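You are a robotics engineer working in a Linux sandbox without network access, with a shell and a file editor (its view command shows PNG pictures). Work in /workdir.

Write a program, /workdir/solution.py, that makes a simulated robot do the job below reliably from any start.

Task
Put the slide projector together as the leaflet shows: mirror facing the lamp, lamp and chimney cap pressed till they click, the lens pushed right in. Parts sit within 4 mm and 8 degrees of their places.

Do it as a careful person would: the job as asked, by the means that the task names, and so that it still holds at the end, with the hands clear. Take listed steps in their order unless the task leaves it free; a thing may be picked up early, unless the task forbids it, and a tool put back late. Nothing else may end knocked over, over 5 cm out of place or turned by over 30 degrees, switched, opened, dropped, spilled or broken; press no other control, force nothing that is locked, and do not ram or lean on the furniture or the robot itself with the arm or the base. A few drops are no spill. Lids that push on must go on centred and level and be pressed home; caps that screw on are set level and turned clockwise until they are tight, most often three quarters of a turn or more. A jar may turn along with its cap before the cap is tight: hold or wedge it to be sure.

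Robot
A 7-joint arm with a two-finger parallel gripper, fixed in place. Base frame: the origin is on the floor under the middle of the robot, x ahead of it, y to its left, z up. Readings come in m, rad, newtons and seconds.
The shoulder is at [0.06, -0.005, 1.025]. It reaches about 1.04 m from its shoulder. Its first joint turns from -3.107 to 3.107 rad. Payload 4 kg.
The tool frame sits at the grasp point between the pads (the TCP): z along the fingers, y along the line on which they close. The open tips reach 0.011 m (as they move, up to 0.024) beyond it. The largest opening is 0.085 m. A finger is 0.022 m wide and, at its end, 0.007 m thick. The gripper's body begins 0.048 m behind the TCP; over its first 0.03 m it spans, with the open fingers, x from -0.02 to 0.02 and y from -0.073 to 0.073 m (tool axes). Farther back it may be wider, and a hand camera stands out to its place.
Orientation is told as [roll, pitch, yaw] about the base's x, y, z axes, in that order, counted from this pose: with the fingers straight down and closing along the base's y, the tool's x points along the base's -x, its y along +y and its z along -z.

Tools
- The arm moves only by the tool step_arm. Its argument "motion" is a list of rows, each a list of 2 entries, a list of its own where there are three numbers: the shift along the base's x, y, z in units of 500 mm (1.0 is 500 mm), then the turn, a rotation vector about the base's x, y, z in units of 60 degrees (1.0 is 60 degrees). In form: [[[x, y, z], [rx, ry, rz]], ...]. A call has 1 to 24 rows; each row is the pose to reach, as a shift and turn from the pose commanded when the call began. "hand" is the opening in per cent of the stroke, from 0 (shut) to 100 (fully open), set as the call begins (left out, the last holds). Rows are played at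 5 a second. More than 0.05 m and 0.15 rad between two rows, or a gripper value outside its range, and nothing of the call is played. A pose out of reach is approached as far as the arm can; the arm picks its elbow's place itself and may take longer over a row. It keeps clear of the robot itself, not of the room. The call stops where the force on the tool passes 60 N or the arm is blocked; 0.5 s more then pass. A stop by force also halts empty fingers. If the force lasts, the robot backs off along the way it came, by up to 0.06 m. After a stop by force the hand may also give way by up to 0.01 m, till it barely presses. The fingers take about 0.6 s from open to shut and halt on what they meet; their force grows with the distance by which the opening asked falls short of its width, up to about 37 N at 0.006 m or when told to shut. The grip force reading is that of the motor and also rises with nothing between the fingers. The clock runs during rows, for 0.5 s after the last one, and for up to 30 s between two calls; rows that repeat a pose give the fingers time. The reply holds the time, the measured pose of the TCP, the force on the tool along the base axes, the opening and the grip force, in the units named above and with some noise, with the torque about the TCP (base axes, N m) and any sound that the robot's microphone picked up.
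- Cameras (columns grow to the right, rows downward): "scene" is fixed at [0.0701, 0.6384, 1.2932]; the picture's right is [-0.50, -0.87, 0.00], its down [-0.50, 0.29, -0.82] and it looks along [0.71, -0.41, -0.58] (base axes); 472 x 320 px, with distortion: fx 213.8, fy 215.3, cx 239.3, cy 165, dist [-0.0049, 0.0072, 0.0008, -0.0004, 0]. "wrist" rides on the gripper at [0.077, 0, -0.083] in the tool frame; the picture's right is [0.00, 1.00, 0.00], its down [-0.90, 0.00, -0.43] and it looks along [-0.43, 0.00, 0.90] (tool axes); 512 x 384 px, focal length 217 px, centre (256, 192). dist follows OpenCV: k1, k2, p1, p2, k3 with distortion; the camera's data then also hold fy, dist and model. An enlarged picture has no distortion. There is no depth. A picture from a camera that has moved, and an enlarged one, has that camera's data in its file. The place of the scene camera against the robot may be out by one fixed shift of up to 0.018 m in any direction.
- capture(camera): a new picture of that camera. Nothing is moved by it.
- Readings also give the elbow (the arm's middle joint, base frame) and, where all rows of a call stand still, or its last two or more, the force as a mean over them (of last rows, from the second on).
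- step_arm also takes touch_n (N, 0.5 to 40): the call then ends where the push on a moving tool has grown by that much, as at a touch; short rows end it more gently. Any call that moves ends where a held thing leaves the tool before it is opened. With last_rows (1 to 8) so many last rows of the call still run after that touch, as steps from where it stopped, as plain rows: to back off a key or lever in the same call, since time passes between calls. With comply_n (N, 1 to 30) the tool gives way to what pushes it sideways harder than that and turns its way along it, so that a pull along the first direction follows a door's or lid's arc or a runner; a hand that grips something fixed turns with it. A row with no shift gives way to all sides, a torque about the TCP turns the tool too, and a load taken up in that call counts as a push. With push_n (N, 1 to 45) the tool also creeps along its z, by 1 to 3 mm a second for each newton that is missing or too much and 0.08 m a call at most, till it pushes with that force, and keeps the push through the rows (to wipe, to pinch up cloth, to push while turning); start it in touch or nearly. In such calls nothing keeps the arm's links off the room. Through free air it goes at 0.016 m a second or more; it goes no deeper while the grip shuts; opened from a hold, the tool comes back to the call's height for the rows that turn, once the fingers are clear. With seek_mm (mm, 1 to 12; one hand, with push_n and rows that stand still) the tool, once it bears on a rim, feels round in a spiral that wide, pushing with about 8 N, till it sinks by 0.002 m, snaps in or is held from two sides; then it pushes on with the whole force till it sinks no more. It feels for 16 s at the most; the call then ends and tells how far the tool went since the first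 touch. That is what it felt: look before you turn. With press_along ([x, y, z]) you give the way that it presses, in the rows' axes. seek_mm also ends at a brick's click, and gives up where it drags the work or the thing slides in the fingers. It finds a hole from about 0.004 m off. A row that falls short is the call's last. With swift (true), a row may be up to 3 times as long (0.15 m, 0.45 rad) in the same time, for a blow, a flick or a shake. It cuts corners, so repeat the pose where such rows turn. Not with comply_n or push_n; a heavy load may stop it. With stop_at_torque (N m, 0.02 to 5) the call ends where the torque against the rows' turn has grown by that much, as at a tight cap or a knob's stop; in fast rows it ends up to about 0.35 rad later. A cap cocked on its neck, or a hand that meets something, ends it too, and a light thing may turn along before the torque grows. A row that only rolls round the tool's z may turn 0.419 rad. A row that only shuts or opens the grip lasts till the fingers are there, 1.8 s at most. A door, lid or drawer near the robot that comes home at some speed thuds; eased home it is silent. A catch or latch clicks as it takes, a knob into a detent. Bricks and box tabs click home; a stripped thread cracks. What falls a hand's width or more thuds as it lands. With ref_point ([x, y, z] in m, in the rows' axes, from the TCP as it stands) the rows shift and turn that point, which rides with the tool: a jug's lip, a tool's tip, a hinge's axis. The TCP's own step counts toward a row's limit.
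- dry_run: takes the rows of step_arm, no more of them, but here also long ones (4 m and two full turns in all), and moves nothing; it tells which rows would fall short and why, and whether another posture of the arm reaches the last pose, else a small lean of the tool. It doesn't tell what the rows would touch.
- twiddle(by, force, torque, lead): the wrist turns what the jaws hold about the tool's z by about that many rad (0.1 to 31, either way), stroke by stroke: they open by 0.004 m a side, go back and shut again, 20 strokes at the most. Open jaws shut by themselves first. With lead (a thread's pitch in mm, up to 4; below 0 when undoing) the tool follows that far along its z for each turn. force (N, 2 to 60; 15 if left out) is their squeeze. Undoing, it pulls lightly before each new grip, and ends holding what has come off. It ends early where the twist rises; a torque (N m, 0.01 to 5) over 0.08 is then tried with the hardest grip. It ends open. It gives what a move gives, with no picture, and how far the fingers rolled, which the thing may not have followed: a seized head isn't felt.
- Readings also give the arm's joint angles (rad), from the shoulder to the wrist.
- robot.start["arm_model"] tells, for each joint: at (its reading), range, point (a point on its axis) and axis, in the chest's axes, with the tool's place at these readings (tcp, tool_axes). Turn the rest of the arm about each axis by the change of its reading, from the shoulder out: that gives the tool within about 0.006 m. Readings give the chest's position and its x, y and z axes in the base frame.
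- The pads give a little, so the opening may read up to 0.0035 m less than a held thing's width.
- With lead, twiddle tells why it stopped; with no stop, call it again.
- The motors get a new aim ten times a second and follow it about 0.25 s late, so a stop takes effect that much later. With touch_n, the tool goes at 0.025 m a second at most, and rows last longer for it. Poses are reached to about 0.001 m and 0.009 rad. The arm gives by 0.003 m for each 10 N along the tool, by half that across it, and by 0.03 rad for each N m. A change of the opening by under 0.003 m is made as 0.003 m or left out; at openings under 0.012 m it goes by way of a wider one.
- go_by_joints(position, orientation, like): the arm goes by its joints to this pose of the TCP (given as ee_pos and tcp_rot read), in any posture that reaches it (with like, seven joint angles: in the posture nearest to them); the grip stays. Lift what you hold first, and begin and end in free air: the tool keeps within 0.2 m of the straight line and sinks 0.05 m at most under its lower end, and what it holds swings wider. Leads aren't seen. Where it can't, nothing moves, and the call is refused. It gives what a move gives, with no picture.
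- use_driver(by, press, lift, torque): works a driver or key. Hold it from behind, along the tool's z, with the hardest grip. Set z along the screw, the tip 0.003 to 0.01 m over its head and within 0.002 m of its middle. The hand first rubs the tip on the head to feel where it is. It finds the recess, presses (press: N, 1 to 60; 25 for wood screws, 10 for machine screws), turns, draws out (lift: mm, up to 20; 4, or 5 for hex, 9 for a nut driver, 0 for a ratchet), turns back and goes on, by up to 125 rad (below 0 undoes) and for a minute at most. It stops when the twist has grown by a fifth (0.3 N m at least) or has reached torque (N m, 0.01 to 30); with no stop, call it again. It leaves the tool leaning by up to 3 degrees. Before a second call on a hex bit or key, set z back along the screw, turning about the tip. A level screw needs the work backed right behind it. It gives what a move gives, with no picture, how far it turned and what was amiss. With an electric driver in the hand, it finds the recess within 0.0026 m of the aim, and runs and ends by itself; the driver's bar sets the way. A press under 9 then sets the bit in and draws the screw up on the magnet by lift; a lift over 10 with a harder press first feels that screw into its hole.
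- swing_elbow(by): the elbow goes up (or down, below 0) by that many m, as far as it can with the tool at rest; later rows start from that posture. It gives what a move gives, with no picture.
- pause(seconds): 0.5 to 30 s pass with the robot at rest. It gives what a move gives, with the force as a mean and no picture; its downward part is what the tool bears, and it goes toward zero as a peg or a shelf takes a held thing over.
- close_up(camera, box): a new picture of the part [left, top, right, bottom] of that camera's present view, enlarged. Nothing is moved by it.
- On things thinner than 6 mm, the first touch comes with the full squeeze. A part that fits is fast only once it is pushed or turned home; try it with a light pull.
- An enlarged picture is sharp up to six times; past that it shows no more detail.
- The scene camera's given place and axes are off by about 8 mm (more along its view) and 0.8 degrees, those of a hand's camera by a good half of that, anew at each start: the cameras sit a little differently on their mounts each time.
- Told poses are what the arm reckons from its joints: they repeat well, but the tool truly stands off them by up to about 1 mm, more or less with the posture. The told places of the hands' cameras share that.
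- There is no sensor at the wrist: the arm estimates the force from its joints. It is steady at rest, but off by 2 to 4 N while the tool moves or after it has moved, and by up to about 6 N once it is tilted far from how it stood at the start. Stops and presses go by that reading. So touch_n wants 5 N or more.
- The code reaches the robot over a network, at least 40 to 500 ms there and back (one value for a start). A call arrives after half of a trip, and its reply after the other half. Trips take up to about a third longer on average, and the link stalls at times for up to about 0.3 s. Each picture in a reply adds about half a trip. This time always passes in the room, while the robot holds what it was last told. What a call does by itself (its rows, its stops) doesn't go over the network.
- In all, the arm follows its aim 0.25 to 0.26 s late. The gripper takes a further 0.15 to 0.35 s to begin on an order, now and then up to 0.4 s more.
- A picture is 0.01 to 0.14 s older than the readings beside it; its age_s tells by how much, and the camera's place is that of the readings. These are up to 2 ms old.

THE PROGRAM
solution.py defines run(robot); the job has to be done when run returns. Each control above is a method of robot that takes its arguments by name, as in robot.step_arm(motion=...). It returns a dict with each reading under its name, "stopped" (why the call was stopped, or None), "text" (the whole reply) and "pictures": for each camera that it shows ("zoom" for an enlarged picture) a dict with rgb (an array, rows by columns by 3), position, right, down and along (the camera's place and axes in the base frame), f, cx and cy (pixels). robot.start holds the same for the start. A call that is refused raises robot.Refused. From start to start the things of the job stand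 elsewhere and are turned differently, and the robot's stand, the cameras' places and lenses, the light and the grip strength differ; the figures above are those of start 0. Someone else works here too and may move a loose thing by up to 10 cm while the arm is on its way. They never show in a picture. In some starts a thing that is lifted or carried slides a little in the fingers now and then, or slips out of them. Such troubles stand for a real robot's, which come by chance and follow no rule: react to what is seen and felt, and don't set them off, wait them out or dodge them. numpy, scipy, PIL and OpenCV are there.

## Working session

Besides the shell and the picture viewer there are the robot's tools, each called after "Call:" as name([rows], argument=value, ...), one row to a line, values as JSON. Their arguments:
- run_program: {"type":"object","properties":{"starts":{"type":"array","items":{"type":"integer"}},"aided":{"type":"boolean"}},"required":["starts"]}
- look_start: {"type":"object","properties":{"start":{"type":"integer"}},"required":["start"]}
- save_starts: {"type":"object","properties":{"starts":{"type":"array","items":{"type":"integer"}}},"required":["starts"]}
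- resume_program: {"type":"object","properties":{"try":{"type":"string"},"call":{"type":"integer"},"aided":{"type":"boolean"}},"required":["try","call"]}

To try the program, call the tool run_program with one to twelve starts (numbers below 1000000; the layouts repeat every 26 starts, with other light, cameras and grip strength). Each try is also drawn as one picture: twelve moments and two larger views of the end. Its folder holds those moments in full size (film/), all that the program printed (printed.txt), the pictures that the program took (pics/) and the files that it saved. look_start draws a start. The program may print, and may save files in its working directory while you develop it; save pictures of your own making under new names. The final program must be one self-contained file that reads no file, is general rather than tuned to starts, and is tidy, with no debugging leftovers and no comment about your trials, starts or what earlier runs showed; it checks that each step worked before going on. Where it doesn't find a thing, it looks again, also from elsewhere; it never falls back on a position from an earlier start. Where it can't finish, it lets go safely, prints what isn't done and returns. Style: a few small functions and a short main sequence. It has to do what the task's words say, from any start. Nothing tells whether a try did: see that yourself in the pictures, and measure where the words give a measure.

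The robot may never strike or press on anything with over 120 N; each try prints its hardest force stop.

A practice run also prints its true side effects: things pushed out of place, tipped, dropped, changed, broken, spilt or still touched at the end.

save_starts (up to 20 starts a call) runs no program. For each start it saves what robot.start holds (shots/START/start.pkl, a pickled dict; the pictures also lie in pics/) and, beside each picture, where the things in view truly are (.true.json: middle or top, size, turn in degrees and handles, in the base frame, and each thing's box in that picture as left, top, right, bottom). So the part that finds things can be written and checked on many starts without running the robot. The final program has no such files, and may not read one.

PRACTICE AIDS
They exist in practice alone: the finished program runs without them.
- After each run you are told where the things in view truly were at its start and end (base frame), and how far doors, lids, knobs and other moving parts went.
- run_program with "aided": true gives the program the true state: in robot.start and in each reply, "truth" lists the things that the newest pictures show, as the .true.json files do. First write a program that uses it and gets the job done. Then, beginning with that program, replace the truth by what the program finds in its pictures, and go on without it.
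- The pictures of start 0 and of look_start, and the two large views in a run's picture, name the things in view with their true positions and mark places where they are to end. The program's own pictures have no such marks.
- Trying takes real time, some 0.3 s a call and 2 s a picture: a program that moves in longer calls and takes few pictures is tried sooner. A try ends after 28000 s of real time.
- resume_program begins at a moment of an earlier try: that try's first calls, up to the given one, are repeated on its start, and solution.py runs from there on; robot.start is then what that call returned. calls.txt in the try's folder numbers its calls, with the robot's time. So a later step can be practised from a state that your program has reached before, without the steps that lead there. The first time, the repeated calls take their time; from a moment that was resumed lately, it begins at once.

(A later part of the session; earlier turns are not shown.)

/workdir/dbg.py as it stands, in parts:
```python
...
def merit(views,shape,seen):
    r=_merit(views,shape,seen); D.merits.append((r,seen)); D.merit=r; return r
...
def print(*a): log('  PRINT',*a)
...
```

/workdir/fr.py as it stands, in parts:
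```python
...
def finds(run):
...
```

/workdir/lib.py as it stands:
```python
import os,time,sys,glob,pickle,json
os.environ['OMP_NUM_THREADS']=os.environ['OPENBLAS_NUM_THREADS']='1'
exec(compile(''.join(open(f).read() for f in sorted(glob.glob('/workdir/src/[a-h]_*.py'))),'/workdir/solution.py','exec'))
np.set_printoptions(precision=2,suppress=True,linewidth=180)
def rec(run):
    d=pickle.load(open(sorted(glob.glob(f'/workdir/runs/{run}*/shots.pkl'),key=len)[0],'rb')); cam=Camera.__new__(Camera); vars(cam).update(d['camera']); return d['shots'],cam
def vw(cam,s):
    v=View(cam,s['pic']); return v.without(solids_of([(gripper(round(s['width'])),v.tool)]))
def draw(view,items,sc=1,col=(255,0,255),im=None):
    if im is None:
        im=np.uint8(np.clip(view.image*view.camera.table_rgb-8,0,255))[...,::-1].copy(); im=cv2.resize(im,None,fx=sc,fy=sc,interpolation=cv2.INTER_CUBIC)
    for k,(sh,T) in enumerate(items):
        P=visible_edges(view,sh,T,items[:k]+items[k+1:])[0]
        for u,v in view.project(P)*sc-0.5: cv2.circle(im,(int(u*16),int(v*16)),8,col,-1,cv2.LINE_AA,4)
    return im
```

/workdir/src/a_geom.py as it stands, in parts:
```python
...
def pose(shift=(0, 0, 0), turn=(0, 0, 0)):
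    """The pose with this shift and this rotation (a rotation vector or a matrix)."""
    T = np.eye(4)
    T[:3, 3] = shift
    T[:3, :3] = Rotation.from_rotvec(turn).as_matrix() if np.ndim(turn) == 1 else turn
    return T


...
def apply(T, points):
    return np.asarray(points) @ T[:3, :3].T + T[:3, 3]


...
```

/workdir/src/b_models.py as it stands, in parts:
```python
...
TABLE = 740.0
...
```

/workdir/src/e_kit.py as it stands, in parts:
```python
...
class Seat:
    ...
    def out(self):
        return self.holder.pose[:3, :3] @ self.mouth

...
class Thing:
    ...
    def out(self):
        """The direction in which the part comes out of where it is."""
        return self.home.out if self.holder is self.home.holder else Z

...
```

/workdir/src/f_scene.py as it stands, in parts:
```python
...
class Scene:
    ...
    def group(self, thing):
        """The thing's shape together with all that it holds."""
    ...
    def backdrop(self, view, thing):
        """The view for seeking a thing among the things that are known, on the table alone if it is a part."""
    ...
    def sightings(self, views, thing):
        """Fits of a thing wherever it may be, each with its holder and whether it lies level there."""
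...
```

```bash
cd /workdir && python3 cm.py 031; grep -h "PRINT" runs/031_*/log.txt | sort | uniq -c
```

```text
## start1 lamp: lamp.35(9,1°) lamp.35(9,0°) lamp.36(8,1°) lamp.34(9,1°) 123*[0.9,-1.8,0.7] rear cond:<slid[0.8,0.6,6.5]err[-0.6,-0.5,-5.9]> 123 rear.55(6,2°) rear.45(5,2°)[1.8,-0.8,2.3] fron cond: fron.58(5,0°)<slid[-0.5,0.7,4.5]err[-0.2,-0.7,0.7]> fron.57(6,1°)<slid[-0.3,0.3,5.0]err[-0.6,-0.3,0.7]> heat filt: 1 hood: PLAN>  1 chim cap: 12* slid carr: 1 seco slid:  |press lens:  END 953s
## start10 lamp: lamp.32(8,2°) lamp.32(8,2°) lamp.32(8,2°) lamp.32(8,2°) 123* lamp.76(6,2°)[1.6,-5.9,2.2] rear cond: rear.50(13,0°)<slid[-4.5,0.4,12.3]err[-0.2,-0.2,0.6]> rear.47(14,1°)<slid[-4.2,0.8,12.2]err[-0.9,-0.7,2.0]> heat filt: S12[0.8,0.0,3.3] chim cap: 123* seco slid: seco.26(1,0°) lens: S base.31(4,2°) lens.48(4,4°) lens.45(2,5°) lens.39(3,4°) END 907s
## start11 lamp: PLAN> lamp.42(9,0°) lamp.42(9,0°) lamp.42(9,0°) lamp.42(9,1°) lamp.30(8,0°) lamp.30(8,0°)  lamp.36(10,0°) lamp.36(10,0°) lamp.36(8,1°) lamp.36(8,1°) 12*[0.7,-3.6,0.5] heat filt: 12 hood:<slid[-2.5,-0.4,3.5]err[0.3,0.5,-0.1]><slid[-2.0,-0.0,3.9]err[-0.5,0.3,-0.4]> 1 chim cap: 12* slid carr: 1 firs slid: S seco slid: S lens: S END 1032s
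## start14 lamp: lamp.36(6,0°) lamp.36(6,0°) 12* rear cond: 123 fron cond: 12 heat filt: S123[2.4,0.5,3.2] chim cap: 12* slid carr: 1 lens:  END 852s
## start15 lamp: lamp.34(9,1°) lamp.33(9,1°) lamp.33(8,0°) lamp.33(8,1°) 12* mirr: mirr.75(14,1°)<slid[0.9,-0.1,13.1]err[-1.3,-0.5,1.0]> mirr.70(14,1°)<slid[1.1,0.4,13.9]err[-1.4,-1.0,-0.0]> rear cond: rear.70(24,1°)<slid[0.8,0.4,22.4]err[-1.0,-1.1,1.2]> rear.65(24,0°)<slid[1.1,-0.3,23.0]err[-1.2,-0.4,0.6]> heat filt: 123 heat.60(6,1°) heat.59(7,0°) chim cap: 123* lens:  END 798s
## start18 lamp: PLAN>  lamp.50(7,1°) lamp.34(11,0°) lamp.33(11,0°) lamp.50(7,1°) lamp.34(7,2°) lamp.34(7,1°) 123* mirr: mirr.77(8,2°)<slid[0.2,-0.5,5.4]err[-0.8,0.4,1.9]> mirr.73(8,2°)<slid[0.4,-0.5,6.1]err[-0.9,0.3,1.1]>  mirr.52(4,2°) |press fron cond: 12 heat filt: 1 hood: PLAN> hood.64(5,2°)<slid[-3.2,-1.2,1.8]err[-0.5,0.7,0.5]> hood.62(5,2°)<slid[-3.7,-1.3,2.1]err[0.1,0.8,0.0]>  hood.37(6,0°)<slid[-0.3,0.8,6.4]err[0.3,-0.6,-0.2]> hood.44(6,1°)<slid[-0.4,0.3,6.3]err[0.5,-0.5,-0.4]> 12 chim cap: 123* lens:  END 1071s
## start20 lamp: PLAN> lamp.33(10,1°)  base.67(4,0°) lamp.47(8,0°) lamp.47(8,0°) lamp.47(8,0°) lamp.47(8,0°) lamp.33(8,0°) lamp.33(8,0°) 12* mirr: mirr.82(7,0°)<slid[0.2,-1.2,6.7]err[0.3,0.8,0.0]> mirr.76(7,0°)<slid[0.2,-1.5,6.5]err[0.4,1.1,0.3]> rear cond: rear.63(5,1°) rear.58(5,1°)<slid[0.5,-1.6,3.1]err[-0.6,1.4,1.7]> heat filt: 1 chim cap: 12* slid carr: 1 seco slid: base.60(4,0°) base.50(4,0°) S lens:  END 918s
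## start21 lamp: lamp.37(7,1°) lamp.37(7,1°) lamp.37(8,1°) lamp.37(8,2°) 12*[0.4,-1.7,0.7] fron cond: base.53(4,1°) heat filt: S heat.55(2,4°)[2.7,1.8,3.6] hood: hood.03(0,0°) !!the hood is not where it was!! f:hood-.04 hood: PLAN- PLAN- !!there is no way to hold the hood!! hood: PLAN- PLAN- !!there is no way to hold the hood!! !!it failed too often!! END 726s
## start22 lamp: PLAN> lamp.41(10,0°) lamp.41(10,0°) lamp.41(8,0°) lamp.41(8,0°)  lamp.53(6,1°) lamp.37(10,1°) lamp.37(10,0°) lamp.54(6,1°) lamp.37(8,2°) lamp.36(8,1°) 12* mirr: mirr.56(6,1°)<slid[-0.6,-1.0,6.7]err[0.0,0.6,-0.7]> mirr.55(7,0°)<slid[-1.0,-0.6,6.6]err[-0.2,0.5,0.5]> rear cond: 123 rear.55(4,3°) fron cond: 123 fron.59(4,2°) fron.47(4,2°) heat filt: S12 hood: PLAN> chim cap: 123*[2.3,-0.1,1.7] slid carr: PLAN- |draw_ base.22(2,1°) S base.29(1,0°) !!the slide carrier sits askew!! slid carr: base.28(2,1°) 1 firs slid:  base.28(0,0°)[0.6,2.0,1.8] seco slid: seco.14(0,0°) lens: PLAN- |draw_ base.28(2,1°)  END 1226s
## start6 f:slidbloc+.19 lamp: lamp.42(8,2°) lamp.42(8,2°) lamp.42(8,0°) lamp.42(8,0°) 12*[0.4,-2.1,0.8] mirr: mirr.52(4,0°)<slid[-1.4,0.2,3.5]err[0.3,-0.7,0.9]><slid[-1.0,-0.3,3.4]err[0.6,0.1,0.1]> 123 mirr.64(5,1°) mirr.63(5,1°) rear cond: 123 rear.50(5,1°) rear.52(5,1°) fron cond: !!row 4: the held thing left the tool!! heat filt: S123 heat.50(6,1°) heat.52(6,0°) hood: 12 chim cap: base.48(4,0°) chim.26(11,0°)<slid[12.9,-0.4,0.8]err[-11.7,-0.1,10.0]> chim.26(10,1°)<slid[13.3,-0.6,0.1]err[-11.7,0.2,10.1]> 123 chim.25(4,6°) chim.25(3,5°) chim.28(4,6°) !!the chimney cap sits askew!! chim cap: chim.11(0,0°) chim.09(0,0°) !!the chimney cap is not where it was!! chim cap: chim.08(0,0°) !!the chimney cap is not where it was!! chim cap: chim.06(0,0°) !!the chimney cap is not where it was!! chim cap: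 chim.29(5,0°)<slid[5.3,-1.0,-10.7]err[-4.1,0.5,5.6]> chim.35(6,1°)<slid[5.4,-0.4,-10.7]err[-3.4,-0.3,4.5]> 123 |press123* slid carr: 1 firs slid: S seco slid: seco.34(4,0°)<slid[1.1,0.1,3.4]err[-0.4,0.4,0.6]><slid[0.4,0.2,3.4]err[0.6,-0.4,-0.1]> S lens:  END 1270s
## start7 lamp: PLAN>  lamp.36(8,0°) lamp.36(8,0°) lamp.36(6,1°) lamp.36(6,1°) lamp.61(4,4°)<slid[-2.1,-0.5,3.2]err[4.5,-0.2,-1.8]> lamp.68(7,5°)<slid[-1.8,-0.6,3.8]err[1.2,-0.3,1.1]> S12* lamp.65(5,1°) lamp.63(4,1°) lamp.56(4,1°)[0.5,-5.2,1.2] heat filt: S hood: 12 chim cap: 123* slid carr: 1 firs slid: firs.28(1,0°) S seco slid: S lens:  END 907s
## start8 lamp: lamp.36(6,0°) lamp.36(6,0°) lamp.36(6,0°) lamp.36(6,0°) 12* mirr: mirr.83(4,0°)<slid[-0.3,0.8,4.7]err[-0.4,-0.6,-0.2]> mirr.69(4,0°)<slid[-0.9,0.1,4.8]err[0.4,0.0,-0.3]> 123 fron cond: fron.65(6,0°)<slid[-0.6,0.0,5.7]err[0.1,-0.0,0.4]> fron.67(6,0°)<slid[-1.0,0.5,5.7]err[0.7,-0.4,0.2]> heat filt: S hood: 1 chim cap: 123* slid carr:<slid[1.9,0.6,3.2]err[-0.6,-0.5,-0.8]> firs slid: S lens:  END 828s
      1   PRINT Not in place: hood, chimney cap, slide carrier, first slide, second slide, lens.
     11   PRINT The projector is put together.
      1   PRINT Trouble: the arm stopped: stopped in row 4: the held thing left the tool; the commanded pose is now the measured one
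      3   PRINT Trouble: the chimney cap is not where it was
      1   PRINT Trouble: the chimney cap sits askew
      1   PRINT Trouble: the hood is not where it was
      1   PRINT Trouble: the slide carrier sits askew
      7   PRINT Trouble: there is no way to hold the hood
```

```bash
cd /workdir && awk '/== hood/{f=1} f' runs/031_start21/log.txt | cut -c1-190 | head -70; cat sv.py; cat fr.py t6.py
```

```text
== hood  (492s real)
   plan hood True (40, 0.0, array([-0. , -0.3, -1. ]), 'base', np.float64(0.64)) 0.2s
   pick
  #115 279.8s 9 [805.5 212.7 869.3] [  0.  15. 177.] F [ 0.3  0.7 -2.1] w 63.6 J [ 0.3  1.2  0.1  0.5 -0.   1.3 -0.4]
  #116 pic
      fit 0.39 [-1.  -1.1  0.   0.   0.  -0. ] 165 base
    seen base err [-1.  -1.2  0.4] yaw 0.0 tilt 0.1/0 0.2s
      fit 0.03 [-0.3 -0.3  0.   0.  -0.  -0. ] 277 hood
  !! TROUBLE the hood is not where it was
  PRINT Trouble: the hood is not where it was
   recover
  #117 282.0s 3 [805.8 212.9 910.7] [ -1.  20. 177.] F [ 1.2  1.3 -2.3] w 63.6 J [ 0.4  1.   0.1  0.6 -0.   1.1 -0.4]
  #118 284.9s 11 [ 491.9  122.9 1074.4] [  0.  -0. 177.] F [ 0.2 -0.1 -0.6] w 63.6 J [ 0.3  0.3  0.1  1.4 -0.   1.5 -0.3]
   survey
  #119 286.8s 2 hand=100.0 [ 492.2  122.9 1074.3] [  0.  -0. 177.] F [ 0.   0.1 -0.7] w 85.2 J [ 0.3  0.3  0.1  1.4 -0.   1.5 -0.3]
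  #120 290.1s go_by_joints [ 481.3 -248.1 1126.5] [  0.  20. 150.] F [ 1.8  0.1 -0.2] w 85.2 J [-0.6  0.2 -0.1  1.5  0.   1.1 -0. ]
  #121 291.1s 2 [ 481.9 -248.1 1125.5] [  0.  20. 149.] F [-0.6  0.3 -1.4] w 85.2 J [-0.6  0.2 -0.1  1.5  0.   1.2 -0. ]
  #122 pic
  #123 293.1s 5 [ 620.3 -172.7 1139. ] [ -0.  32. 162.] F [ 0.   0.9 -2.5] w 85.2 J [-0.4  0.3 -0.2  1.4  0.1  0.9 -0.1]
  #124 pic
  #125 296.1s 10 [ 618.8  173.6 1138.6] [  -0.   32. -163.] F [ 1.5  0.3 -1.5] w 85.2 J [-0.   0.3 -0.4  1.4  0.2  0.9 -0.2]
  #126 pic
  #127 298.0s 5 [ 481.8  246.8 1125.8] [  -0.   20. -150.] F [ 1.1  0.7 -1.1] w 85.2 J [ 0.1  0.2 -0.5  1.5  0.1  1.2 -0.1]
  #128 pic
   /survey 
    find base 0 True 0.28 level err [ 0.2 -0.3  0.4] yaw -0.2 tilt 0.1/0 1.0s
    find leaflet 0 True 0.55 level  0.4s
    find slide block 0 True 0.29 level err [ 0.8  0.1 -4.2] yaw 0.6 tilt 0.1/0 0.6s
    find optics block 0 True 0.22 level err [ 1.  -1.4 -0.3] yaw 0.5 tilt 0.1/0 0.3s
    find hood 0 False 0.04   0.4s
    find chimney cap 0 True 0.36 level err [-0.   0.7  0.1] yaw -129.9 tilt 0.2/0 0.3s
  #129 305.8s 13 [765.3 227.3 921.4] [-20.   3. 117.] F [ 1.2  1.  -1.7] w 85.2 J [ 0.3  0.9 -0.1  0.9  0.1  1.  -1.4]
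  #130 pic
  #131 309.1s 11 [765.4 226.6 922.7] [  -0.   20. -162.] F [ 0.9  1.  -0.6] w 85.2 J [ 0.2  0.9 -0.3  0.9  0.3  1.  -0.2]
  #132 pic
  #133 312.4s 11 [765.5 228.1 923. ] [ 20.   3. -82.] F [ 0.9  2.1 -0.8] w 85.2 J [ 0.1  1.  -0.6  0.9  0.6  1.1  1.1]
  #134 pic
    find hood 1 True 0.42 LOOSE err [  0.    0.4 -19.1] yaw 0.4 tilt 179.0/0 18.9s
   /recover 
== hood  (552s real)
   plan hood True None 0.3s
   plan hood False None 0.6s
  !! TROUBLE there is no way to hold the hood
  PRINT Trouble: there is no way to hold the hood
   recover
  #135 333.7s 2 [765.5 228.1 923. ] [ 20.   3. -82.] F [ 0.9  2.1 -0.7] w 85.2 J [ 0.1  1.  -0.6  0.9  0.6  1.1  1.1]
  #136 336.4s 10 [ 487.6  138.  1075.6] [  0.  -0. -82.] F [-1.   0.4 -0.3] w 85.2 J [-0.2  0.4 -0.8  1.3  0.3  1.5  1.1]
   survey
  #137 337.5s 2 hand=100.0 [ 488.   138.3 1075.2] [  0.   0. -82.] F [-1.2  0.2 -0.7] w 85.2 J [-0.2  0.4 -0.8  1.3  0.3  1.5  1.1]
  #138 341.6s go_by_joints [ 470.7 -240.2 1120.1] [ -0.  20. 150.] F [0.7 1.6 0. ] w 85.2 J [-0.7  0.1 -0.2  1.5  0.   1.1 -0. ]
  #139 342.7s 2 [ 471.1 -239.8 1119.8] [ -0.  20. 150.] F [0.7 1.7 0. ] w 85.2 J [-0.7  0.1 -0.2  1.5  0.   1.1 -0. ]
  #140 pic
  #141 344.8s 6 [ 614.3 -166.2 1141.3] [  0.  32. 164.] F [ 1.   0.3 -1.2] w 85.2 J [-0.5  0.3 -0.3  1.4  0.1  0.9 -0.1]
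  #142 pic
  #143 347.8s 10 [ 611.2  164.9 1137.9] [   0.   32. -163.] F [ 2.2  0.7 -1.2] w 85.2 J [-0.   0.3 -0.5  1.4  0.2  0.9 -0.1]
  #144 pic
  #145 349.7s 5 [ 485.8  245.3 1133.6] [   0.   20. -150.] F [ 1.8  0.8 -0.3] w 85.2 J [ 0.1  0.2 -0.5  1.4  0.2  1.2 -0.1]
  #146 pic
   /survey 
    find base 0 True 0.28 level err [ 0.2 -0.1  0.4] yaw -0.1 tilt 0.1/0 1.1s
    find leaflet 0 True 0.56 level  0.3s
    find slide block 0 True 0.28 level err [ 0.7  0.5 -4.3] yaw 0.5 tilt 0.1/0 0.6s
    find optics block 0 True 0.22 level err [ 1.  -1.2 -0.3] yaw 0.5 tilt 0.1/0 0.3s
    find hood 0 True 0.51 LOOSE err [  0.4   0.7 -20.7] yaw 0.5 tilt 179.5/0 0.4s
    find chimney cap 0 True 0.36 level err [0.3 1.3 0.1] yaw -130.0 tilt 0.2/0 0.3s
   /recover 
== hood  (590s real)
   plan hood True None 0.4s
   plan hood False None 0.5s
  !! TROUBLE there is no way to hold the hood
# show shots: python3 sv.py RUN call call ...   (draws the believed things over the pictures)
from lib import *
shots,cam=rec(sys.argv[1]); sc=Scene(); S={t.name:t.shape for t in sc.things}; ims=[]
for c in sys.argv[2:]:
    raw=c.endswith('r'); s=[s for s in shots if s['call']==int(c.rstrip('r'))][0]; cam.mount=s.get('mount',cam.mount); v=vw(cam,s)
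    items=[] if raw else [(S[n],T) for n,(T,h) in s.get('things',{}).items()]
    im=draw(v,[]); im=np.uint8(255*(im/255.)**0.7); im=draw(v,items,im=im)
    if not raw and s.get('fits') and s['fits'][-1][3]<0.4 and s['fits'][-1][0] in S: draw(v,[(S[s['fits'][-1][0]],s['fits'][-1][2])],col=(255,255,0),im=im)
    cv2.putText(im,c,(5,20),0,0.6,(0,0,255),2); ims.append(cv2.resize(im,(512,384)))
while len(ims)%min(3,len(ims)): ims.append(0*ims[0])
n=min(3,len(ims)); cv2.imwrite('m1.png',np.vstack([np.hstack(ims[i:i+n]) for i in range(0,len(ims),n)]))
# replays recorded finds: from fr import *
from lib import *
import lib
TN={'base':'projector base','leaflet':'projector leaflet','hood':'lamp hood','lamp':'projector lamp','mirror':'lamp mirror','lens':'projection lens','rear condenser':'condenser lens','front condenser':'condenser lens','first slide':'mountain slide','second slide':'mountain slide'}
def finds(run):
    d=pickle.load(open(f'runs/{run}/shots.pkl','rb')); cam=Camera.__new__(Camera); vars(cam).update(d['camera']); S={s['call']:s for s in d['shots']}
    for f in d['finds']:
        def make(f=f):
            cam.mount,cam.table_rgb=f['mount'],f['rgb']; sc=Scene(); sc.top=f['top']; P={t.name:t for t in sc.things}; P['table']=sc.table; P['arm']=SimpleNamespace(pose=pose((0,0,3000))); P[None]=None
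            for n,(h,place,level,last,clicked) in f['state'].items(): t=P[n]; t.holder,t.place,t.level,t.last_seen,t.clicked=P[h],place,level,last,clicked
            views=[]
            for c,bits in f['views']:
                v=View(cam,S[c]['pic']); v.clear=np.unpackbits(bits).reshape(v.clear.shape); views.append(v)
            truth=[t for c,_ in f['views'] for t in S[c]['truth'] if t['name']==TN.get(f['name'],f['name'])]
            return sc,views,P[f['name']],list({tuple(t['centre']):t for t in truth}.values())
        yield f['name'],f['call'],f['state'][f['name']][0],make
from fr import *
# replays the recorded searches for lost parts
for run in sys.argv[1:]:
    seen=set(); o=''
    for n,c,h,mk in finds(run):
        if h is not None or c<30 or n=='leaflet' or n in seen: continue
        sc,views,th,tr=mk(); seen.add(n)
        if not th.home: continue
        t0=time.time(); _m=lib.merit; log=[]
        def mm(v,sh,s): r=_m(v,sh,s); log.append(r); return r
        lib.merit=mm; r=sc.find(views,th); lib.merit=_m
        o+=f' {n[:3]}{n.split()[-1][:3]}#{c}:{log[-1]:.2f}'
        if r and tr:
            m=apply(th.pose,th.shape.middle); t=min(tr,key=lambda t:norm(np.array(t['centre'])*1e3-m)); e=norm(np.array(t['centre'])*1e3-m); tl=np.degrees(np.arccos(min(1,th.pose[2,2])))
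            if e>2.5 or (abs(tl-t['tilt'])>4 and n!='lens'): o+=f"(e{e:.0f} t{tl:.0f}/{t['tilt']} {getattr(th.holder,'name',th.level)})"
        elif not r: o+='(NONE)'
    print(run,o,flush=True)
```

```bash
cd /workdir && sed -n 30,100p src/f_scene.py; cat src/c_vision.py
```

```text
        return 1
    return np.interp(norm((points - thing.last_seen)[..., :2], axis=-1), (130, 600), (1, 0.4))


def in_sight(views, shape, T):
    """Whether most of the shape would show in one of the views."""
    return max(view.clear[view.pixels(apply(T, shape.cloud))].mean() for view in views) > 0.7


class Scene:
    """Everything on the table, as last seen."""

    def __init__(self):
        self.fixtures, self.parts = kit()
        self.base, self.leaflet = self.fixtures[:2]
        self.table = SimpleNamespace(pose=np.eye(4))
        self.top, self.groups = None, {}
        for part in self.parts:
            if part.packing:
                part.holder, part.place = part.packing.holder, part.packing.place

    @property
    def things(self):
        return self.fixtures + self.parts

    def standing(self, *but):
        """The bodies that stand on the table or in each other, but for these and what they hold."""
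        return [thing.body for thing in self.things
                if thing.carriers[-1] is self.table and not any(other in thing.carriers[:-1] for other in but)]

    def group(self, thing):
        """The thing's shape together with all that it holds."""
        def within(rider):
            return np.eye(4) if rider is thing else within(rider.holder) @ rider.place

        bodies = [(rider.shape, within(rider)) for rider in self.things if thing in rider.carriers[:-1]]
        key = tuple((shape, T.tobytes()) for shape, T in bodies)
        if key not in self.groups:
            self.groups[key] = joined(bodies) if bodies[1:] else thing.shape
        return self.groups[key]

    def map_table(self, views):
        """Notes which points of GRID lie on the table."""
        bare = cv2.erode(np.uint8(likeness(views, BARE, GRID) > 0.6), np.ones((3, 3), np.uint8))
        outlines = cv2.findContours(bare, cv2.RETR_EXTERNAL, cv2.CHAIN_APPROX_SIMPLE)[0]
        if not outlines:
            raise Trouble("the table is not in sight")
        self.top = cv2.fillConvexPoly(0 * bare, cv2.convexHull(max(outlines, key=cv2.contourArea)), 1)

    def free_spots(self, part):
        """Two points of the table, near at hand, with room round them for the part."""
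        room = norm((part.shape.high - part.shape.low)[:2]) / 2
        inland = cv2.distanceTransform(np.pad(self.top, 1), cv2.DIST_L2, 3)[1:-1, 1:-1] * CELL
        spots = GRID[inland > room + 25]
        gaps = distance(spots + 10 * Z, self.standing(part))
        worth = np.minimum(gaps - room, 70) - 0.3 * abs(norm((spots - SHOULDER)[:, :2], axis=1) - 500)
        spots = spots[np.argsort(-worth)]
        return spots[0], spots[np.argmax(norm(spots - spots[0], axis=1) > 120)]

    def backdrop(self, view, thing):
        """The view for seeking a thing among the things that are known, on the table alone if it is a part."""
        solids = solids_of(self.standing(thing))
        if self.leaflet.holder and thing is not self.leaflet:
            solids.append(placed(self.leaflet.pose, LEAFLET_ROOM))
        view = view.against(solids, {solid.colour for solid in self.group(thing).solids})
        if thing.home:
            cells = np.float32((view.ground() - GRID[0, 0]) / CELL)
            view.clear &= cv2.remap(self.top, cells[..., 1], cells[..., 0], cv2.INTER_NEAREST)
        return view

    def on_table(self, views, thing, turns):


# ---------------------------------------------------------------- seeing

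def picture_pose(picture):
    axes = np.column_stack([picture[key] for key in ("right", "down", "along")])
    return pose(np.array(picture["position"]) * 1000, Rotation.from_matrix(axes).as_matrix())


def plainness(slope):
    """How surely a change of brightness per pixel is an edge, from 0 to 1."""
    return np.clip((slope - 0.012) / 0.04, 0, 1)


class Camera:
    """The wrist camera: its told and its true place on the tool, and how it shows the table."""

    def __init__(self, picture, tool):
        self.told = self.mount = inv(tool) @ picture_pose(picture)
        self.table_rgb = None

    def balance(self, pictures):
        """Takes the table top's colour from pictures in which it fills much of the view."""
        rgb = np.vstack([picture["rgb"].reshape(-1, 3) for picture in pictures]) + 8.0
        self.table_rgb = np.median(rgb[(rgb[:, 2] < 0.78 * rgb[:, 1]) & (rgb[:, 1] > 60)], 0)


class View:
    """One picture of the wrist camera."""

    def __init__(self, camera, picture):
        self.camera, self.tool = camera, picture_pose(picture) @ inv(camera.told)
        self.focus, self.centre = picture["f"], np.array([picture["cx"], picture["cy"]])
        self.image = cv2.GaussianBlur(np.float32((picture["rgb"] + 8.0) / camera.table_rgb), (0, 0), 0.7)
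        self.size = np.array(self.image.shape[1::-1])
        self.clear = np.pad(np.ones(self.size[::-1] - 8, np.uint8), 4)
        self.colours, self.grain = self.colour_map(), self.edge_map()

    def colour_map(self):
        """For each of COLOURS, how well each pixel fits it."""
        red, green, blue = np.log(self.image).transpose(2, 0, 1)
        seen = np.dstack([red - green, blue - green, green])
        outside = [(seen - seen.clip(*np.transpose(r))) / (0.03, 0.05, 0.15) for r in COLOURS]
        fits = np.exp(-np.sum(np.square(outside), -1), dtype=np.float32)
        fits[SLATE:ANY] *= 1 - fits[BARE]
        return fits

    def edge_map(self):
        """For each pixel, a vector as long as its edge is plain, at twice the angle of its normal."""
        down, right = np.gradient(np.sqrt(self.image), axis=(0, 1))
        doubled = np.sum((right + 1j * down) ** 2, -1)
        doubled *= plainness(abs(doubled) ** 0.5) / (abs(doubled) + 1e-9)
        return np.dstack([doubled.real, doubled.imag])

    def cover(self, solids):
        """The pixels on and just round these solids."""
        covered = np.zeros_like(self.clear)
        for solid in solids:
            cv2.fillConvexPoly(covered, cv2.convexHull(np.int32(self.project(solid.corners).clip(-5000, 5000))), 1)
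        return cv2.dilate(covered, np.ones((5, 5), np.uint8))

    def without(self, solids):
        """The same view with these solids blanked out."""
        view = copy(self)
        view.clear = self.clear & (1 - self.cover(solids))
        return view

    def against(self, solids, colours):
        """The same view for seeking these colours: solids that have them are blanked out, others count as bare."""
        alike = {ANY, *colours, *((WHITE, STEEL) if {WHITE, STEEL} & colours else ())}
        view = self.without([solid for solid in solids if solid.colour in alike])
        view.colours = self.colours.copy()
        view.colours[BARE] = np.where(self.cover(solids), 1 - self.colours[list(colours)].max(0), self.colours[BARE])
        return view

    def ground(self):
        """The points of the table's plane that the pixels show."""
        eye, axes = self.pose[:3, 3], self.pose[:3, :3]
        spots = np.dstack(np.meshgrid(*map(np.arange, self.size))) - self.centre
        rays = spots @ axes[:, :2].T + self.focus * axes[:, 2]
        return eye + rays * (TABLE - eye[2]) / np.minimum(rays[..., 2:], -1)

    def seen_from(self, tool):
        """The same view, as if it had been taken with the tool at this pose."""
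        view = copy(self)
        view.tool = tool
        return view

    @property
    def pose(self):
        return self.tool @ self.camera.mount

    def project(self, points):
        local = apply(inv(self.pose), points)
        return self.centre + self.focus * local[..., :2] / np.maximum(local[..., 2:], 5)

    def pixels(self, points):
        """The rows and columns at which the points lie."""
        spots = self.project(points).clip(0, self.size - 1).astype(int)
        return spots[..., 1], spots[..., 0]

    def scale(self, points):
        """Pixels per mm at about the points' distance."""
        return self.focus / max(apply(inv(self.pose), points)[:, 2].mean(), 50)


def likeness(views, colour, points, doubt=0.01):
    """How much the points have this colour, in the views that show them."""
    clear = np.array([view.clear[view.pixels(points)] for view in views])
    alike = np.array([view.colours[colour][view.pixels(points)] for view in views])
    return np.sum(clear * alike, 0) / (clear.sum(0) + doubt)


@lru_cache(maxsize=None)
def probes(shape):
    """Points on the shape's skin and points just outside its edges, as edge rows with a colour."""
    skin, halo = [], []
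    for solid in shape.solids:
        middle, size = solid.corners.mean(0), np.ptp(solid.corners, axis=0)
        count = int(np.sqrt(size @ np.roll(size, 1)))
        rays = RANDOM.dirichlet(np.full(len(solid.corners), 2 / len(solid.corners)), count) @ solid.corners - middle
        rate = rays @ solid.planes[:, :3].T / -(solid.planes @ np.append(middle, 1))
        normals = solid.planes[rate.argmax(1), :3]
        skin.append(edge_rows(middle + rays / rate.max(1)[:, None], normals, normals, normals, solid.colour))
        edges = solid.edges[RANDOM.choice(len(solid.edges), count * (1 + 3 * (len(solid.corners) > 8)))]
        outside = edges[:, :3] + 7 * unit(edges[:, 6:9] + edges[:, 9:12])
        halo.append(np.column_stack([outside, edges[:, 3:12], np.full(len(edges), BARE)]))
    skin, halo, hull = np.vstack(skin), np.vstack(halo), ConvexHull(shape.corners).equations
    outside = (halo[:, :3] @ hull[:, :3].T + hull[:, 3]).max(1) > 4
    return skin[shape.distance(skin[:, :3] + skin[:, 6:9]) > 0], halo[outside]


def resemblance(views, shape, poses, every=1):
    """For each pose, how well the pictures show the shape's colours there and the table round it."""
    skin, halo = (rows[::every] for rows in probes(shape))
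    rows, is_skin = np.vstack([skin, halo]), np.arange(len(skin) + len(halo)) < len(skin)
    points = apply_all(poses, rows[:, :3])
    seen, alike = np.zeros((2, len(poses), len(rows)))
    for view in views:
        eye = np.einsum("nij,ni->nj", poses[:, :3, :3], view.pose[:3, 3] - poses[:, :3, 3])
        a, b = (unit(eye - shape.middle) @ rows[:, k:k + 3].T for k in (6, 9))
        pixels = view.pixels(points)
        weight = np.where(is_skin, a.clip(0), a * b < 0) * view.clear[pixels]
        seen += weight
        alike += weight * view.colours[(rows[:, 12].astype(int), *pixels)]
    inner, outer = (alike[:, k].sum(1) / (seen[:, k].sum(1) + 0.04 * k.sum()) for k in (is_skin, ~is_skin))
    return inner * (0.1 + 0.9 * outer)


def visible_edges(view, shape, T, others):
    """The shape's edge points in sight, in the base frame, their normals in the picture and their colours."""
    edges, eye = shape.edges, view.pose[:3, 3]
    sight = unit(apply(inv(T), eye) - edges[:, :3])
    a, b = np.sum(sight * edges[:, 6:9], 1), np.sum(sight * edges[:, 9:12], 1)
    seen = np.flatnonzero(np.where(edges[:, 12] == CONTOUR, a * b < 0, np.maximum(a, b) > 0.15))
    seen = seen[view.clear[view.pixels(apply(T, edges[seen, :3]))] > 0]
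    for body, B in [(shape, T), *others]:
        seen = seen[~body.hides(apply(inv(B), eye), apply(inv(B) @ T, edges[seen, :3]))]
    points = apply(T, edges[seen, :3])
    along = view.project(apply(T, edges[seen, :3] + 0.1 * edges[seen, 3:6])) - view.project(points)
    return points, unit(along)[:, ::-1] * (1, -1), shape.colours[seen]


def visibility(view, shape, T, others):
    """How many edge points in sight fix the shape's place, in the direction in which they are fewest."""
    across = visible_edges(view, shape, T, others)[1]
    return np.linalg.eigvalsh(across.T @ across)[0]


def alignment(views, shape, poses, others, blur):
    """For each of these neighbouring poses, how well the shape's edges lie on the pictures'."""
    score = np.zeros(len(poses))
    for view in views:
        points, across, _ = visible_edges(view, shape, poses[0], others)
        if len(points):
            every = len(points) * len(views) // 400 + 1
            grain = cv2.GaussianBlur(view.grain, (0, 0), blur * view.scale(points))
            pixels = view.pixels(apply_all(poses @ inv(poses[0]), points[::every]))
            a, b = across[::every].T
            score += every * np.einsum("npk,kp->n", grain[pixels], [a * a - b * b, 2 * a * b])
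    return score


def nearest_edges(view, spots, across, colours, reach):
    """How many pixels across from each spot the picture has an edge of that colour, and how plain it is."""
    steps = np.arange(-np.ceil(reach) - 3, np.ceil(reach) + 3.5, 0.5)
    columns, rows = (spots[:, None] + steps[:, None] * across[:, None] - 0.5).transpose(2, 0, 1)
    values = np.sqrt([map_coordinates(view.image[..., k], [rows, columns], order=1, mode="nearest") for k in range(3)])
    alike = map_coordinates(view.colours, [colours[:, None] + 0 * rows, rows, columns], order=1, mode="nearest")
    alike = 0.7 + 0.3 * np.maximum(alike[:, :-10], alike[:, 10:])
    slope = norm(values[..., 5:-3] - values[..., 3:-5], axis=0)
    before, here, after, steps = slope[:, :-2], slope[:, 1:-1], slope[:, 2:], steps[5:-5]
    merit = ((here >= after) & (here > before)) * alike * np.sqrt(here) * np.exp(-(steps / reach) ** 2)
    best = np.arange(len(spots)), merit.argmax(1)
    between = 0.25 * (before - after)[best] / np.minimum((before - 2 * here + after)[best], -1e-9)
    return steps[best[1]] + between.clip(-0.25, 0.25), (merit[best] > 0) * alike[best] * plainness(here[best])


def evidence(view, shape, T, reach, others=()):
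    """Compares the shape's edges at T with the picture's, up to reach mm away.

    Gives the normal equations (6 x 7) for a nudge of T, and each edge point's agreement.
    """
    points, across, colours = visible_edges(view, shape, T, others)
    if len(points) < 4:
        return np.zeros((6, 7)), np.zeros(0)
    local, scale = apply(inv(view.pose), points), view.scale(points)
    reach = max(reach, 1.5 / scale)
    miss, plain = nearest_edges(view, view.project(points), across, colours, reach * scale)
    slope = np.column_stack([across, -np.sum(across * local[:, :2], 1) / local[:, 2]])
    slope = slope * view.focus / scale / local[:, 2:] @ view.pose[:3, :3].T
    rows = np.column_stack([slope, np.cross(points - T[:3, 3], slope), miss / scale])
    agreement = plain / (1 + (miss / scale / (0.5 * reach)) ** 2) ** 2
    return rows[:, :6].T * agreement @ rows / reach ** 2, agreement


class Fit(namedtuple("Fit", "pose support count")):
    """A pose found for a shape, and how many of how many edge points agree with the pictures."""

    @property
    def agreement(self):
        return self.support / (self.count + 5)


def snap(views, shape, T, expected, freedom, others):
    """Moves the shape from T onto the nearest edges."""
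    stiffness = inv(freedom @ freedom.T)
    for reach in (1.6, 1.2, 1, 0.8, 0.8):
        equations, agreement = zip(*[evidence(view, shape, T, reach, others) for view in views])
        total = sum(equations) + np.column_stack([stiffness, stiffness @ change(T, expected)])
        T = nudge(T, np.linalg.solve(total[:, :6], total[:, 6]))
    agreement = np.concatenate(agreement)
    return Fit(T, agreement.sum(), len(agreement))


def best_few(poses, scores, shape, count, apart):
    """The best poses, no two of which put the shape within so many mm of each other."""
    corners = apply_all(poses, list(product(*zip(shape.low, shape.high))))
    left = np.argsort(-scores)
    while len(left) and count:
        yield poses[left[0]]
        left, count = left[norm(corners[left] - corners[left[0]], axis=-1).max(1) > apart], count - 1


def fit(views, shape, expected, freedom, others=(), tries=4, widths=(1,)):
    """The pose at which the shape's edges agree best, sought over so many times its freedom."""
    found = [snap(views, shape, expected, expected, freedom, others)]
    for width in widths:
        poses = scatter(expected, width * freedom, 1500)
        for T in best_few(poses, alignment(views, shape, poses, others, 1.2), shape, tries, 4):
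            near = scatter(T, 0.3 * width * freedom, 300)
            T = near[alignment(views, shape, near, others, 0.6).argmax()]
            found.append(snap(views, shape, T, expected, width * freedom, others))

    def worth(one):
        distance = norm(inv(freedom) @ change(expected, one.pose))
        return (one.support - 0.2 * one.count) / (found[0].count + 20) - 0.06 * np.log1p(distance ** 2 / 4)

    return max(found, key=worth)


def flipped(shape, T):
    """The three poses in which the shape fills the same box as at T."""
    middle = pose(shape.middle)
    return [T @ middle @ turned(axis, 180) @ inv(middle) for axis in (X, Y, Z)]


def merit(views, shape, seen):
    """How surely the pictures show the shape where it was fitted, by its edges and its colours."""
    return seen.agreement * resemblance(views, shape, seen.pose[None])[0] ** 0.5


def search(views, shape, guesses, freedom, others):
    """Fits of the shape near the likeliest of the guesses, first by colour, then by edges."""
    parts = np.array_split(guesses, len(guesses) // 4000 + 1)
    guesses = guesses[np.argsort(-np.concatenate([resemblance(views, shape, part, 7) for part in parts]))[:1500]]
    for T in best_few(guesses, resemblance(views, shape, guesses), shape, 8, 25):
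        for size in (1, 0.8, 0.6, 0.4):
            near = scatter(T, freedom * size, 100)
            T = near[resemblance(views, shape, near).argmax()]
        yield fit(views, shape, T, freedom, others, 1)


def find_pads(view):
    """Sets the camera's place on the tool from a picture of the open pads."""
    pads = fit([view], pad_marks(), view.tool, spread(5, 0.2), tries=12)
    if pads.agreement < 0.5:
        raise Trouble("the camera does not show the pads")
    view.camera.mount = inv(pads.pose) @ view.pose


def calibrate(pad_view, views, T):
    """Refines the camera's place on the tool together with the base's pose T, which it gives."""
    camera, pads = pad_view.camera, pad_marks()
    sizes = np.r_[5, 5, 0.2, np.array([0.02, 0.02, 3]) * DEG, 5, 5, 5, np.full(3, 0.5 * DEG)]
    for doubt in (5, 2, 1, 0.3):
        total = np.column_stack([np.diag(sizes ** -2), np.zeros(12)])
        total[2, 12] = (TABLE - T[2, 3]) * total[2, 2]
        for view, shape, at in [(pad_view, pads, pad_view.tool), *[(view, BASE, T) for view in views]]:
            seen = fit([view], shape, at, spread(doubt if shape is BASE else 0.7, doubt / 5)).pose
            weight = evidence(view, shape, seen, 0.8)[0][:, :6]
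            weight = weight @ inv(np.eye(6) + spread(0.3, 0.05) ** 2 @ weight)
            by_camera = spread(1, 1 / DEG, view.tool, at[:3, 3] - view.pose[:3, 3])
            effect = np.hstack([np.eye(6) * (shape is BASE), -by_camera])
            total += effect.T @ weight @ np.column_stack([effect, change(at, seen)])
        step = np.linalg.solve(total[:, :12], total[:, 12])
        T, camera.mount = nudge(T, step[:6]), nudge(camera.mount, step[6:])
    return T
```

```bash
cd /workdir && cat > t7.py <<'E'
from fr import *
# lists all the sightings of one recorded search: t7.py RUN name call
run,name,call=sys.argv[1],sys.argv[2],int(sys.argv[3])
for n,c,h,mk in finds(run):
    if n==name and c==call:
        sc,views,th,tr=mk(); print([(t['centre'],t['yaw'],t['tilt']) for t in tr])
        vs,shape=[sc.backdrop(v,th) for v in views],sc.group(th); out=[]
        for seen,holder,level in sc.sightings(vs,th):
            m=apply(seen.pose,shape.middle)
            out.append((merit(vs,shape,seen),seen.agreement,m.round(),np.degrees(np.arccos(seen.pose[2,2].clip(-1,1))).round(),round(apply(seen.pose,shape.corners)[:,2].min()-TABLE,1),getattr(holder,'name',level)))
        for o in sorted(out,key=lambda o:-o[0])[:12]: print('%.2f %.2f'%o[:2],*o[2:])
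E
python3 t7.py 031_start21 hood 134; python3 sv.py 031_start21 116 126 128 130 132 134; cat src/a_geom.py | sed -n 1,217p
```

```text
[([0.74, 0.192, 0.785], 83.0, 0)]
0.35 0.49 [740. 192. 785.] 1.0 -0.6 False
0.29 0.39 [740. 192. 785.] 0.0 -0.4 False
0.29 0.39 [740. 192. 785.] 0.0 0.1 True
0.28 0.38 [740. 192. 785.] 0.0 -0.1 True
0.19 0.26 [736. 193. 794.] 13.0 1.3 False
0.17 0.24 [741. 202. 784.] 0.0 -0.4 True
0.15 0.20 [736. 193. 794.] 13.0 1.2 False
0.13 0.19 [740. 191. 785.] 180.0 -0.1 False
0.12 0.18 [740. 191. 785.] 180.0 0.2 False
0.11 0.17 [784. 227. 785.] 0.0 0.2 True
0.10 0.15 [747. 190. 806.] 27.0 2.3 False
0.10 0.14 [747. 190. 797.] 135.0 5.4 False
"""Assembles the slide projector, guided by the wrist camera.

Lengths are in mm, angles in rad, and poses are 4 x 4 matrices in the robot's base frame.
"""
from collections import namedtuple
from contextlib import suppress
from copy import copy
from dataclasses import dataclass, replace
from functools import lru_cache
from itertools import product
from types import SimpleNamespace

import cv2
import numpy as np
from numpy.linalg import inv, norm
from scipy.ndimage import map_coordinates
from scipy.spatial import ConvexHull
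from scipy.spatial.transform import Rotation

X, Y, Z = np.eye(3)
DEG = np.pi / 180
RANDOM = np.random.default_rng(0)


class Trouble(Exception):
    """A step did not go as it should."""


# ---------------------------------------------------------------- geometry

def pose(shift=(0, 0, 0), turn=(0, 0, 0)):
    """The pose with this shift and this rotation (a rotation vector or a matrix)."""
    T = np.eye(4)
    T[:3, 3] = shift
    T[:3, :3] = Rotation.from_rotvec(turn).as_matrix() if np.ndim(turn) == 1 else turn
    return T


def turned(axis, degrees):
    return pose(turn=axis * degrees * DEG)


def apply(T, points):
    return np.asarray(points) @ T[:3, :3].T + T[:3, 3]


def apply_all(poses, points):
    return np.asarray(points) @ poses[:, :3, :3].transpose(0, 2, 1) + poses[:, None, :3, 3]


def nudge(T, change):
    """T, shifted by change[:3] and turned about its own origin by change[3:]."""
    return pose(T[:3, 3] + change[:3], Rotation.from_rotvec(change[3:]).as_matrix() @ T[:3, :3])


def change(A, B):
    """The nudge that takes A to B."""
    return np.r_[B[:3, 3] - A[:3, 3], Rotation.from_matrix(B[:3, :3] @ A[:3, :3].T).as_rotvec()]


def spread(shift, degrees, frame=np.eye(4), lever=np.zeros(3)):
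    """How far a pose may be out, along and about a frame's axes, as columns of nudges.

    The lever leads from the point about which it turns to its origin.
    """
    sizes, R = np.r_[np.broadcast_to(shift, 3), np.broadcast_to(degrees, 3) * DEG], frame[:3, :3]
    return np.block([[R, np.cross(R.T, lever).T], [0 * R, R]]) * sizes


def scatter(T, freedom, count):
    """T and so many poses round it."""
    nudges = np.vstack([np.zeros(6), RANDOM.normal(size=(count, 6)) @ freedom.T])
    poses = np.repeat(T[None], count + 1, 0)
    poses[:, :3, 3] += nudges[:, :3]
    poses[:, :3, :3] = Rotation.from_rotvec(nudges[:, 3:]).as_matrix() @ T[:3, :3]
    return poses


def unit(v):
    return v / np.maximum(norm(v, axis=-1, keepdims=True), 1e-9)


def span(size, middle=0):
    return middle - size / 2, middle + size / 2


# The ranges of log(red / green), log(blue / green) and log(green), relative to the table top.
COLOURS = np.array([
    ((-0.05, 0.08), (-0.25, 0.12), (-0.5, 0.5)),
    ((-0.24, -0.08), (0.12, 0.45), (-1.4, -0.25)),
    ((-0.05, 0.2), (-0.1, 0.45), (-4, -0.9)),
    ((-0.08, 0.08), (0.16, 0.4), (-0.45, 1)),
    ((-0.08, 0.08), (0.12, 0.4), (-0.8, 1)),
    ((0.05, 0.6), (-1.5, -0.25), (-1.4, 0.5)),
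    ((-1.5, -0.24), (-0.5, 0.1), (-1.5, 0.3)),
    ((0.45, 3), (-0.4, 0.5), (-2.5, 0)),
    ((0.11, 0.35), (-0.3, 0.15), (-1, 0.2)),
    ((-9, 9), (-9, 9), (-9, 9))])
BARE, SLATE, BLACK, WHITE, STEEL, GOLD, GREEN, RED, WOOD, ANY = range(len(COLOURS))

# A convex solid. Each row of its edges holds a point, the edge's direction there, the normals
# of the two faces that meet in it, and its kind: a box's edge, a rim, or a round side's contour.
Solid = namedtuple("Solid", "colour corners planes edges")
EDGE, RIM, CONTOUR = range(3)


def edge_rows(points, along, normal_a, normal_b, kind):
    vectors = np.broadcast_arrays(points, along, normal_a, normal_b)
    return np.column_stack([*vectors, np.full(len(points), kind)])


def line(a, b, normal_a, normal_b, kind=RIM):
    a, b = np.array([a, b], float)
    length = norm(b - a)
    steps = np.linspace(0.8, length - 0.8, max(5, int(length / 2.5)))[:, None]
    return edge_rows(a + steps * unit(b - a), unit(b - a), normal_a, normal_b, kind)


def circle(count, phase=0):
    angles = (np.arange(count) + phase) * 2 * np.pi / count
    return np.column_stack([np.cos(angles), np.sin(angles), np.zeros(count)])


def box(colour, *limits):
    limits, axes, edges = np.sort(np.array(limits, float)), np.eye(3), []
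    for k, a, b in product(range(3), (0, 1), (0, 1)):
        i, j = (k + 1) % 3, (k + 2) % 3
        ends = limits[i, a] * axes[i] + limits[j, b] * axes[j] + np.outer(limits[k], axes[k])
        edges.append(line(*ends, (2 * a - 1) * axes[i], (2 * b - 1) * axes[j], EDGE))
    planes = np.column_stack([np.vstack([axes, -axes]), np.r_[-limits[:, 1], limits[:, 0]]])
    return Solid(colour, np.array(list(product(*limits))), planes, np.vstack(edges))


def lathe(colour, *profile, x=0):
    """The solid that a profile of (radius, z) sweeps round an upright axis at this x."""
    profile, out = np.array(profile, float), circle(48)
    slopes = unit(np.diff(profile, axis=0))
    normals = np.vstack([(0, -1), slopes[:, ::-1] * (1, -1), (0, 1)])

    def swept(v, ring=out):
        return v[0] * ring + v[1] * Z

    edges = [edge_rows(x * X + swept(p), np.cross(Z, out), swept(a), swept(b), RIM if a @ b < 0.64 else CONTOUR)
             for p, a, b in zip(profile, normals, normals[1:])]
    planes = [(0, 0, -1, profile[0, 1]), (0, 0, 1, -profile[-1, 1])]
    for p, q, slope, normal in zip(profile, profile[1:], slopes, normals[1:]):
        sides = [swept(normal, circle(48, phase)) for phase in (-0.5, 0.5)]
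        for point in np.linspace(p, q, 2 * max(1, int(norm(q - p) / 2)) + 1)[1::2]:
            edges.append(edge_rows(x * X + swept(point), swept(slope), *sides, CONTOUR))
        facing, touching = swept(normal, circle(12)), x * X + swept(p, 0.966 * circle(12))
        planes.extend(np.column_stack([facing, -np.sum(facing * touching, 1)]))
    corners = np.vstack([x * X + swept(p) for p in profile])
    return Solid(colour, corners, np.array(planes), np.vstack(edges))


def slot(x, y, z):
    """The rim of an oblong opening in a top face."""
    corners = [(x[0], y[0], z), (x[1], y[0], z), (x[1], y[1], z), (x[0], y[1], z)]
    return np.vstack([line(corners[i - 1], corners[i], Z, Z) for i in range(4)])


def bore(middle, radius, normal):
    """The rim of a round opening."""
    out = circle(48)[:, :2] @ [np.roll(normal, 1), np.cross(normal, np.roll(normal, 1))]
    return edge_rows(middle + radius * out, np.cross(normal, out), normal, normal, RIM)


def placed_edges(T, edges):
    vectors = (edges[:, 3:12].reshape(-1, 3) @ T[:3, :3].T).reshape(-1, 9)
    return np.column_stack([apply(T, edges[:, :3]), vectors, edges[:, 12]])


def placed(T, solid):
    return Solid(solid.colour, apply(T, solid.corners), solid.planes @ inv(T), placed_edges(T, solid.edges))


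class Shape:
    """A body made of convex solids, with the edges that a camera can see on it."""

    def __init__(self, *solids, rims=()):
        self.solids, self.rims = solids, list(rims)
        self.corners = np.vstack([solid.corners for solid in solids])
        self.low, self.high = self.corners.min(0), self.corners.max(0)
        self.middle = (self.low + self.high) / 2
        edges = np.vstack([solid.edges for solid in solids] + list(rims))
        points, a, b, kind = edges[:, :3], edges[:, 6:9], edges[:, 9:12], edges[:, 12]
        bare = np.min([self.distance(points + 0.2 * d) for d in (a + b, a - b, b - a)], 0) > 0
        self.edges = edges[bare | (kind != EDGE)]
        self.colours = np.array([solid.colour for solid in solids])[self.distances(self.edges[:, :3]).argmin(0)]
        self.cloud = self.edges[np.unique(self.edges[:, :3] // 6, axis=0, return_index=True)[1], :3]

    def distances(self, points):
        """How far the points lie outside each solid (below 0: inside)."""
        return np.array([(points @ solid.planes[:, :3].T + solid.planes[:, 3]).max(1) for solid in self.solids])

    def distance(self, points):
        return self.distances(points).min(0)

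    def hides(self, eye, points):
        """Which of the points the body hides from the eye."""
        hidden, sight = np.zeros(len(points), bool), self.middle - eye
        near = norm(np.cross(unit(points - eye), sight), axis=1) < norm(self.high - self.middle)
        for solid in self.solids if near.any() else ():
            rate = (points - eye) @ solid.planes[:, :3].T + 1e-9
            crossing = -(solid.planes @ np.append(eye, 1) + 0.1) / rate
            enters = np.where(rate < 0, crossing, 0).max(1, initial=0)
            hidden |= enters < np.where(rate > 0, crossing, 1).min(1, initial=1)
        return hidden


def solids_of(bodies):
    """The solids of several bodies, each a shape and its pose."""
    return [placed(T, solid) for shape, T in bodies for solid in shape.solids]


def joined(bodies):
    return Shape(*solids_of(bodies), rims=[placed_edges(T, rim) for shape, T in bodies for rim in shape.rims])
```

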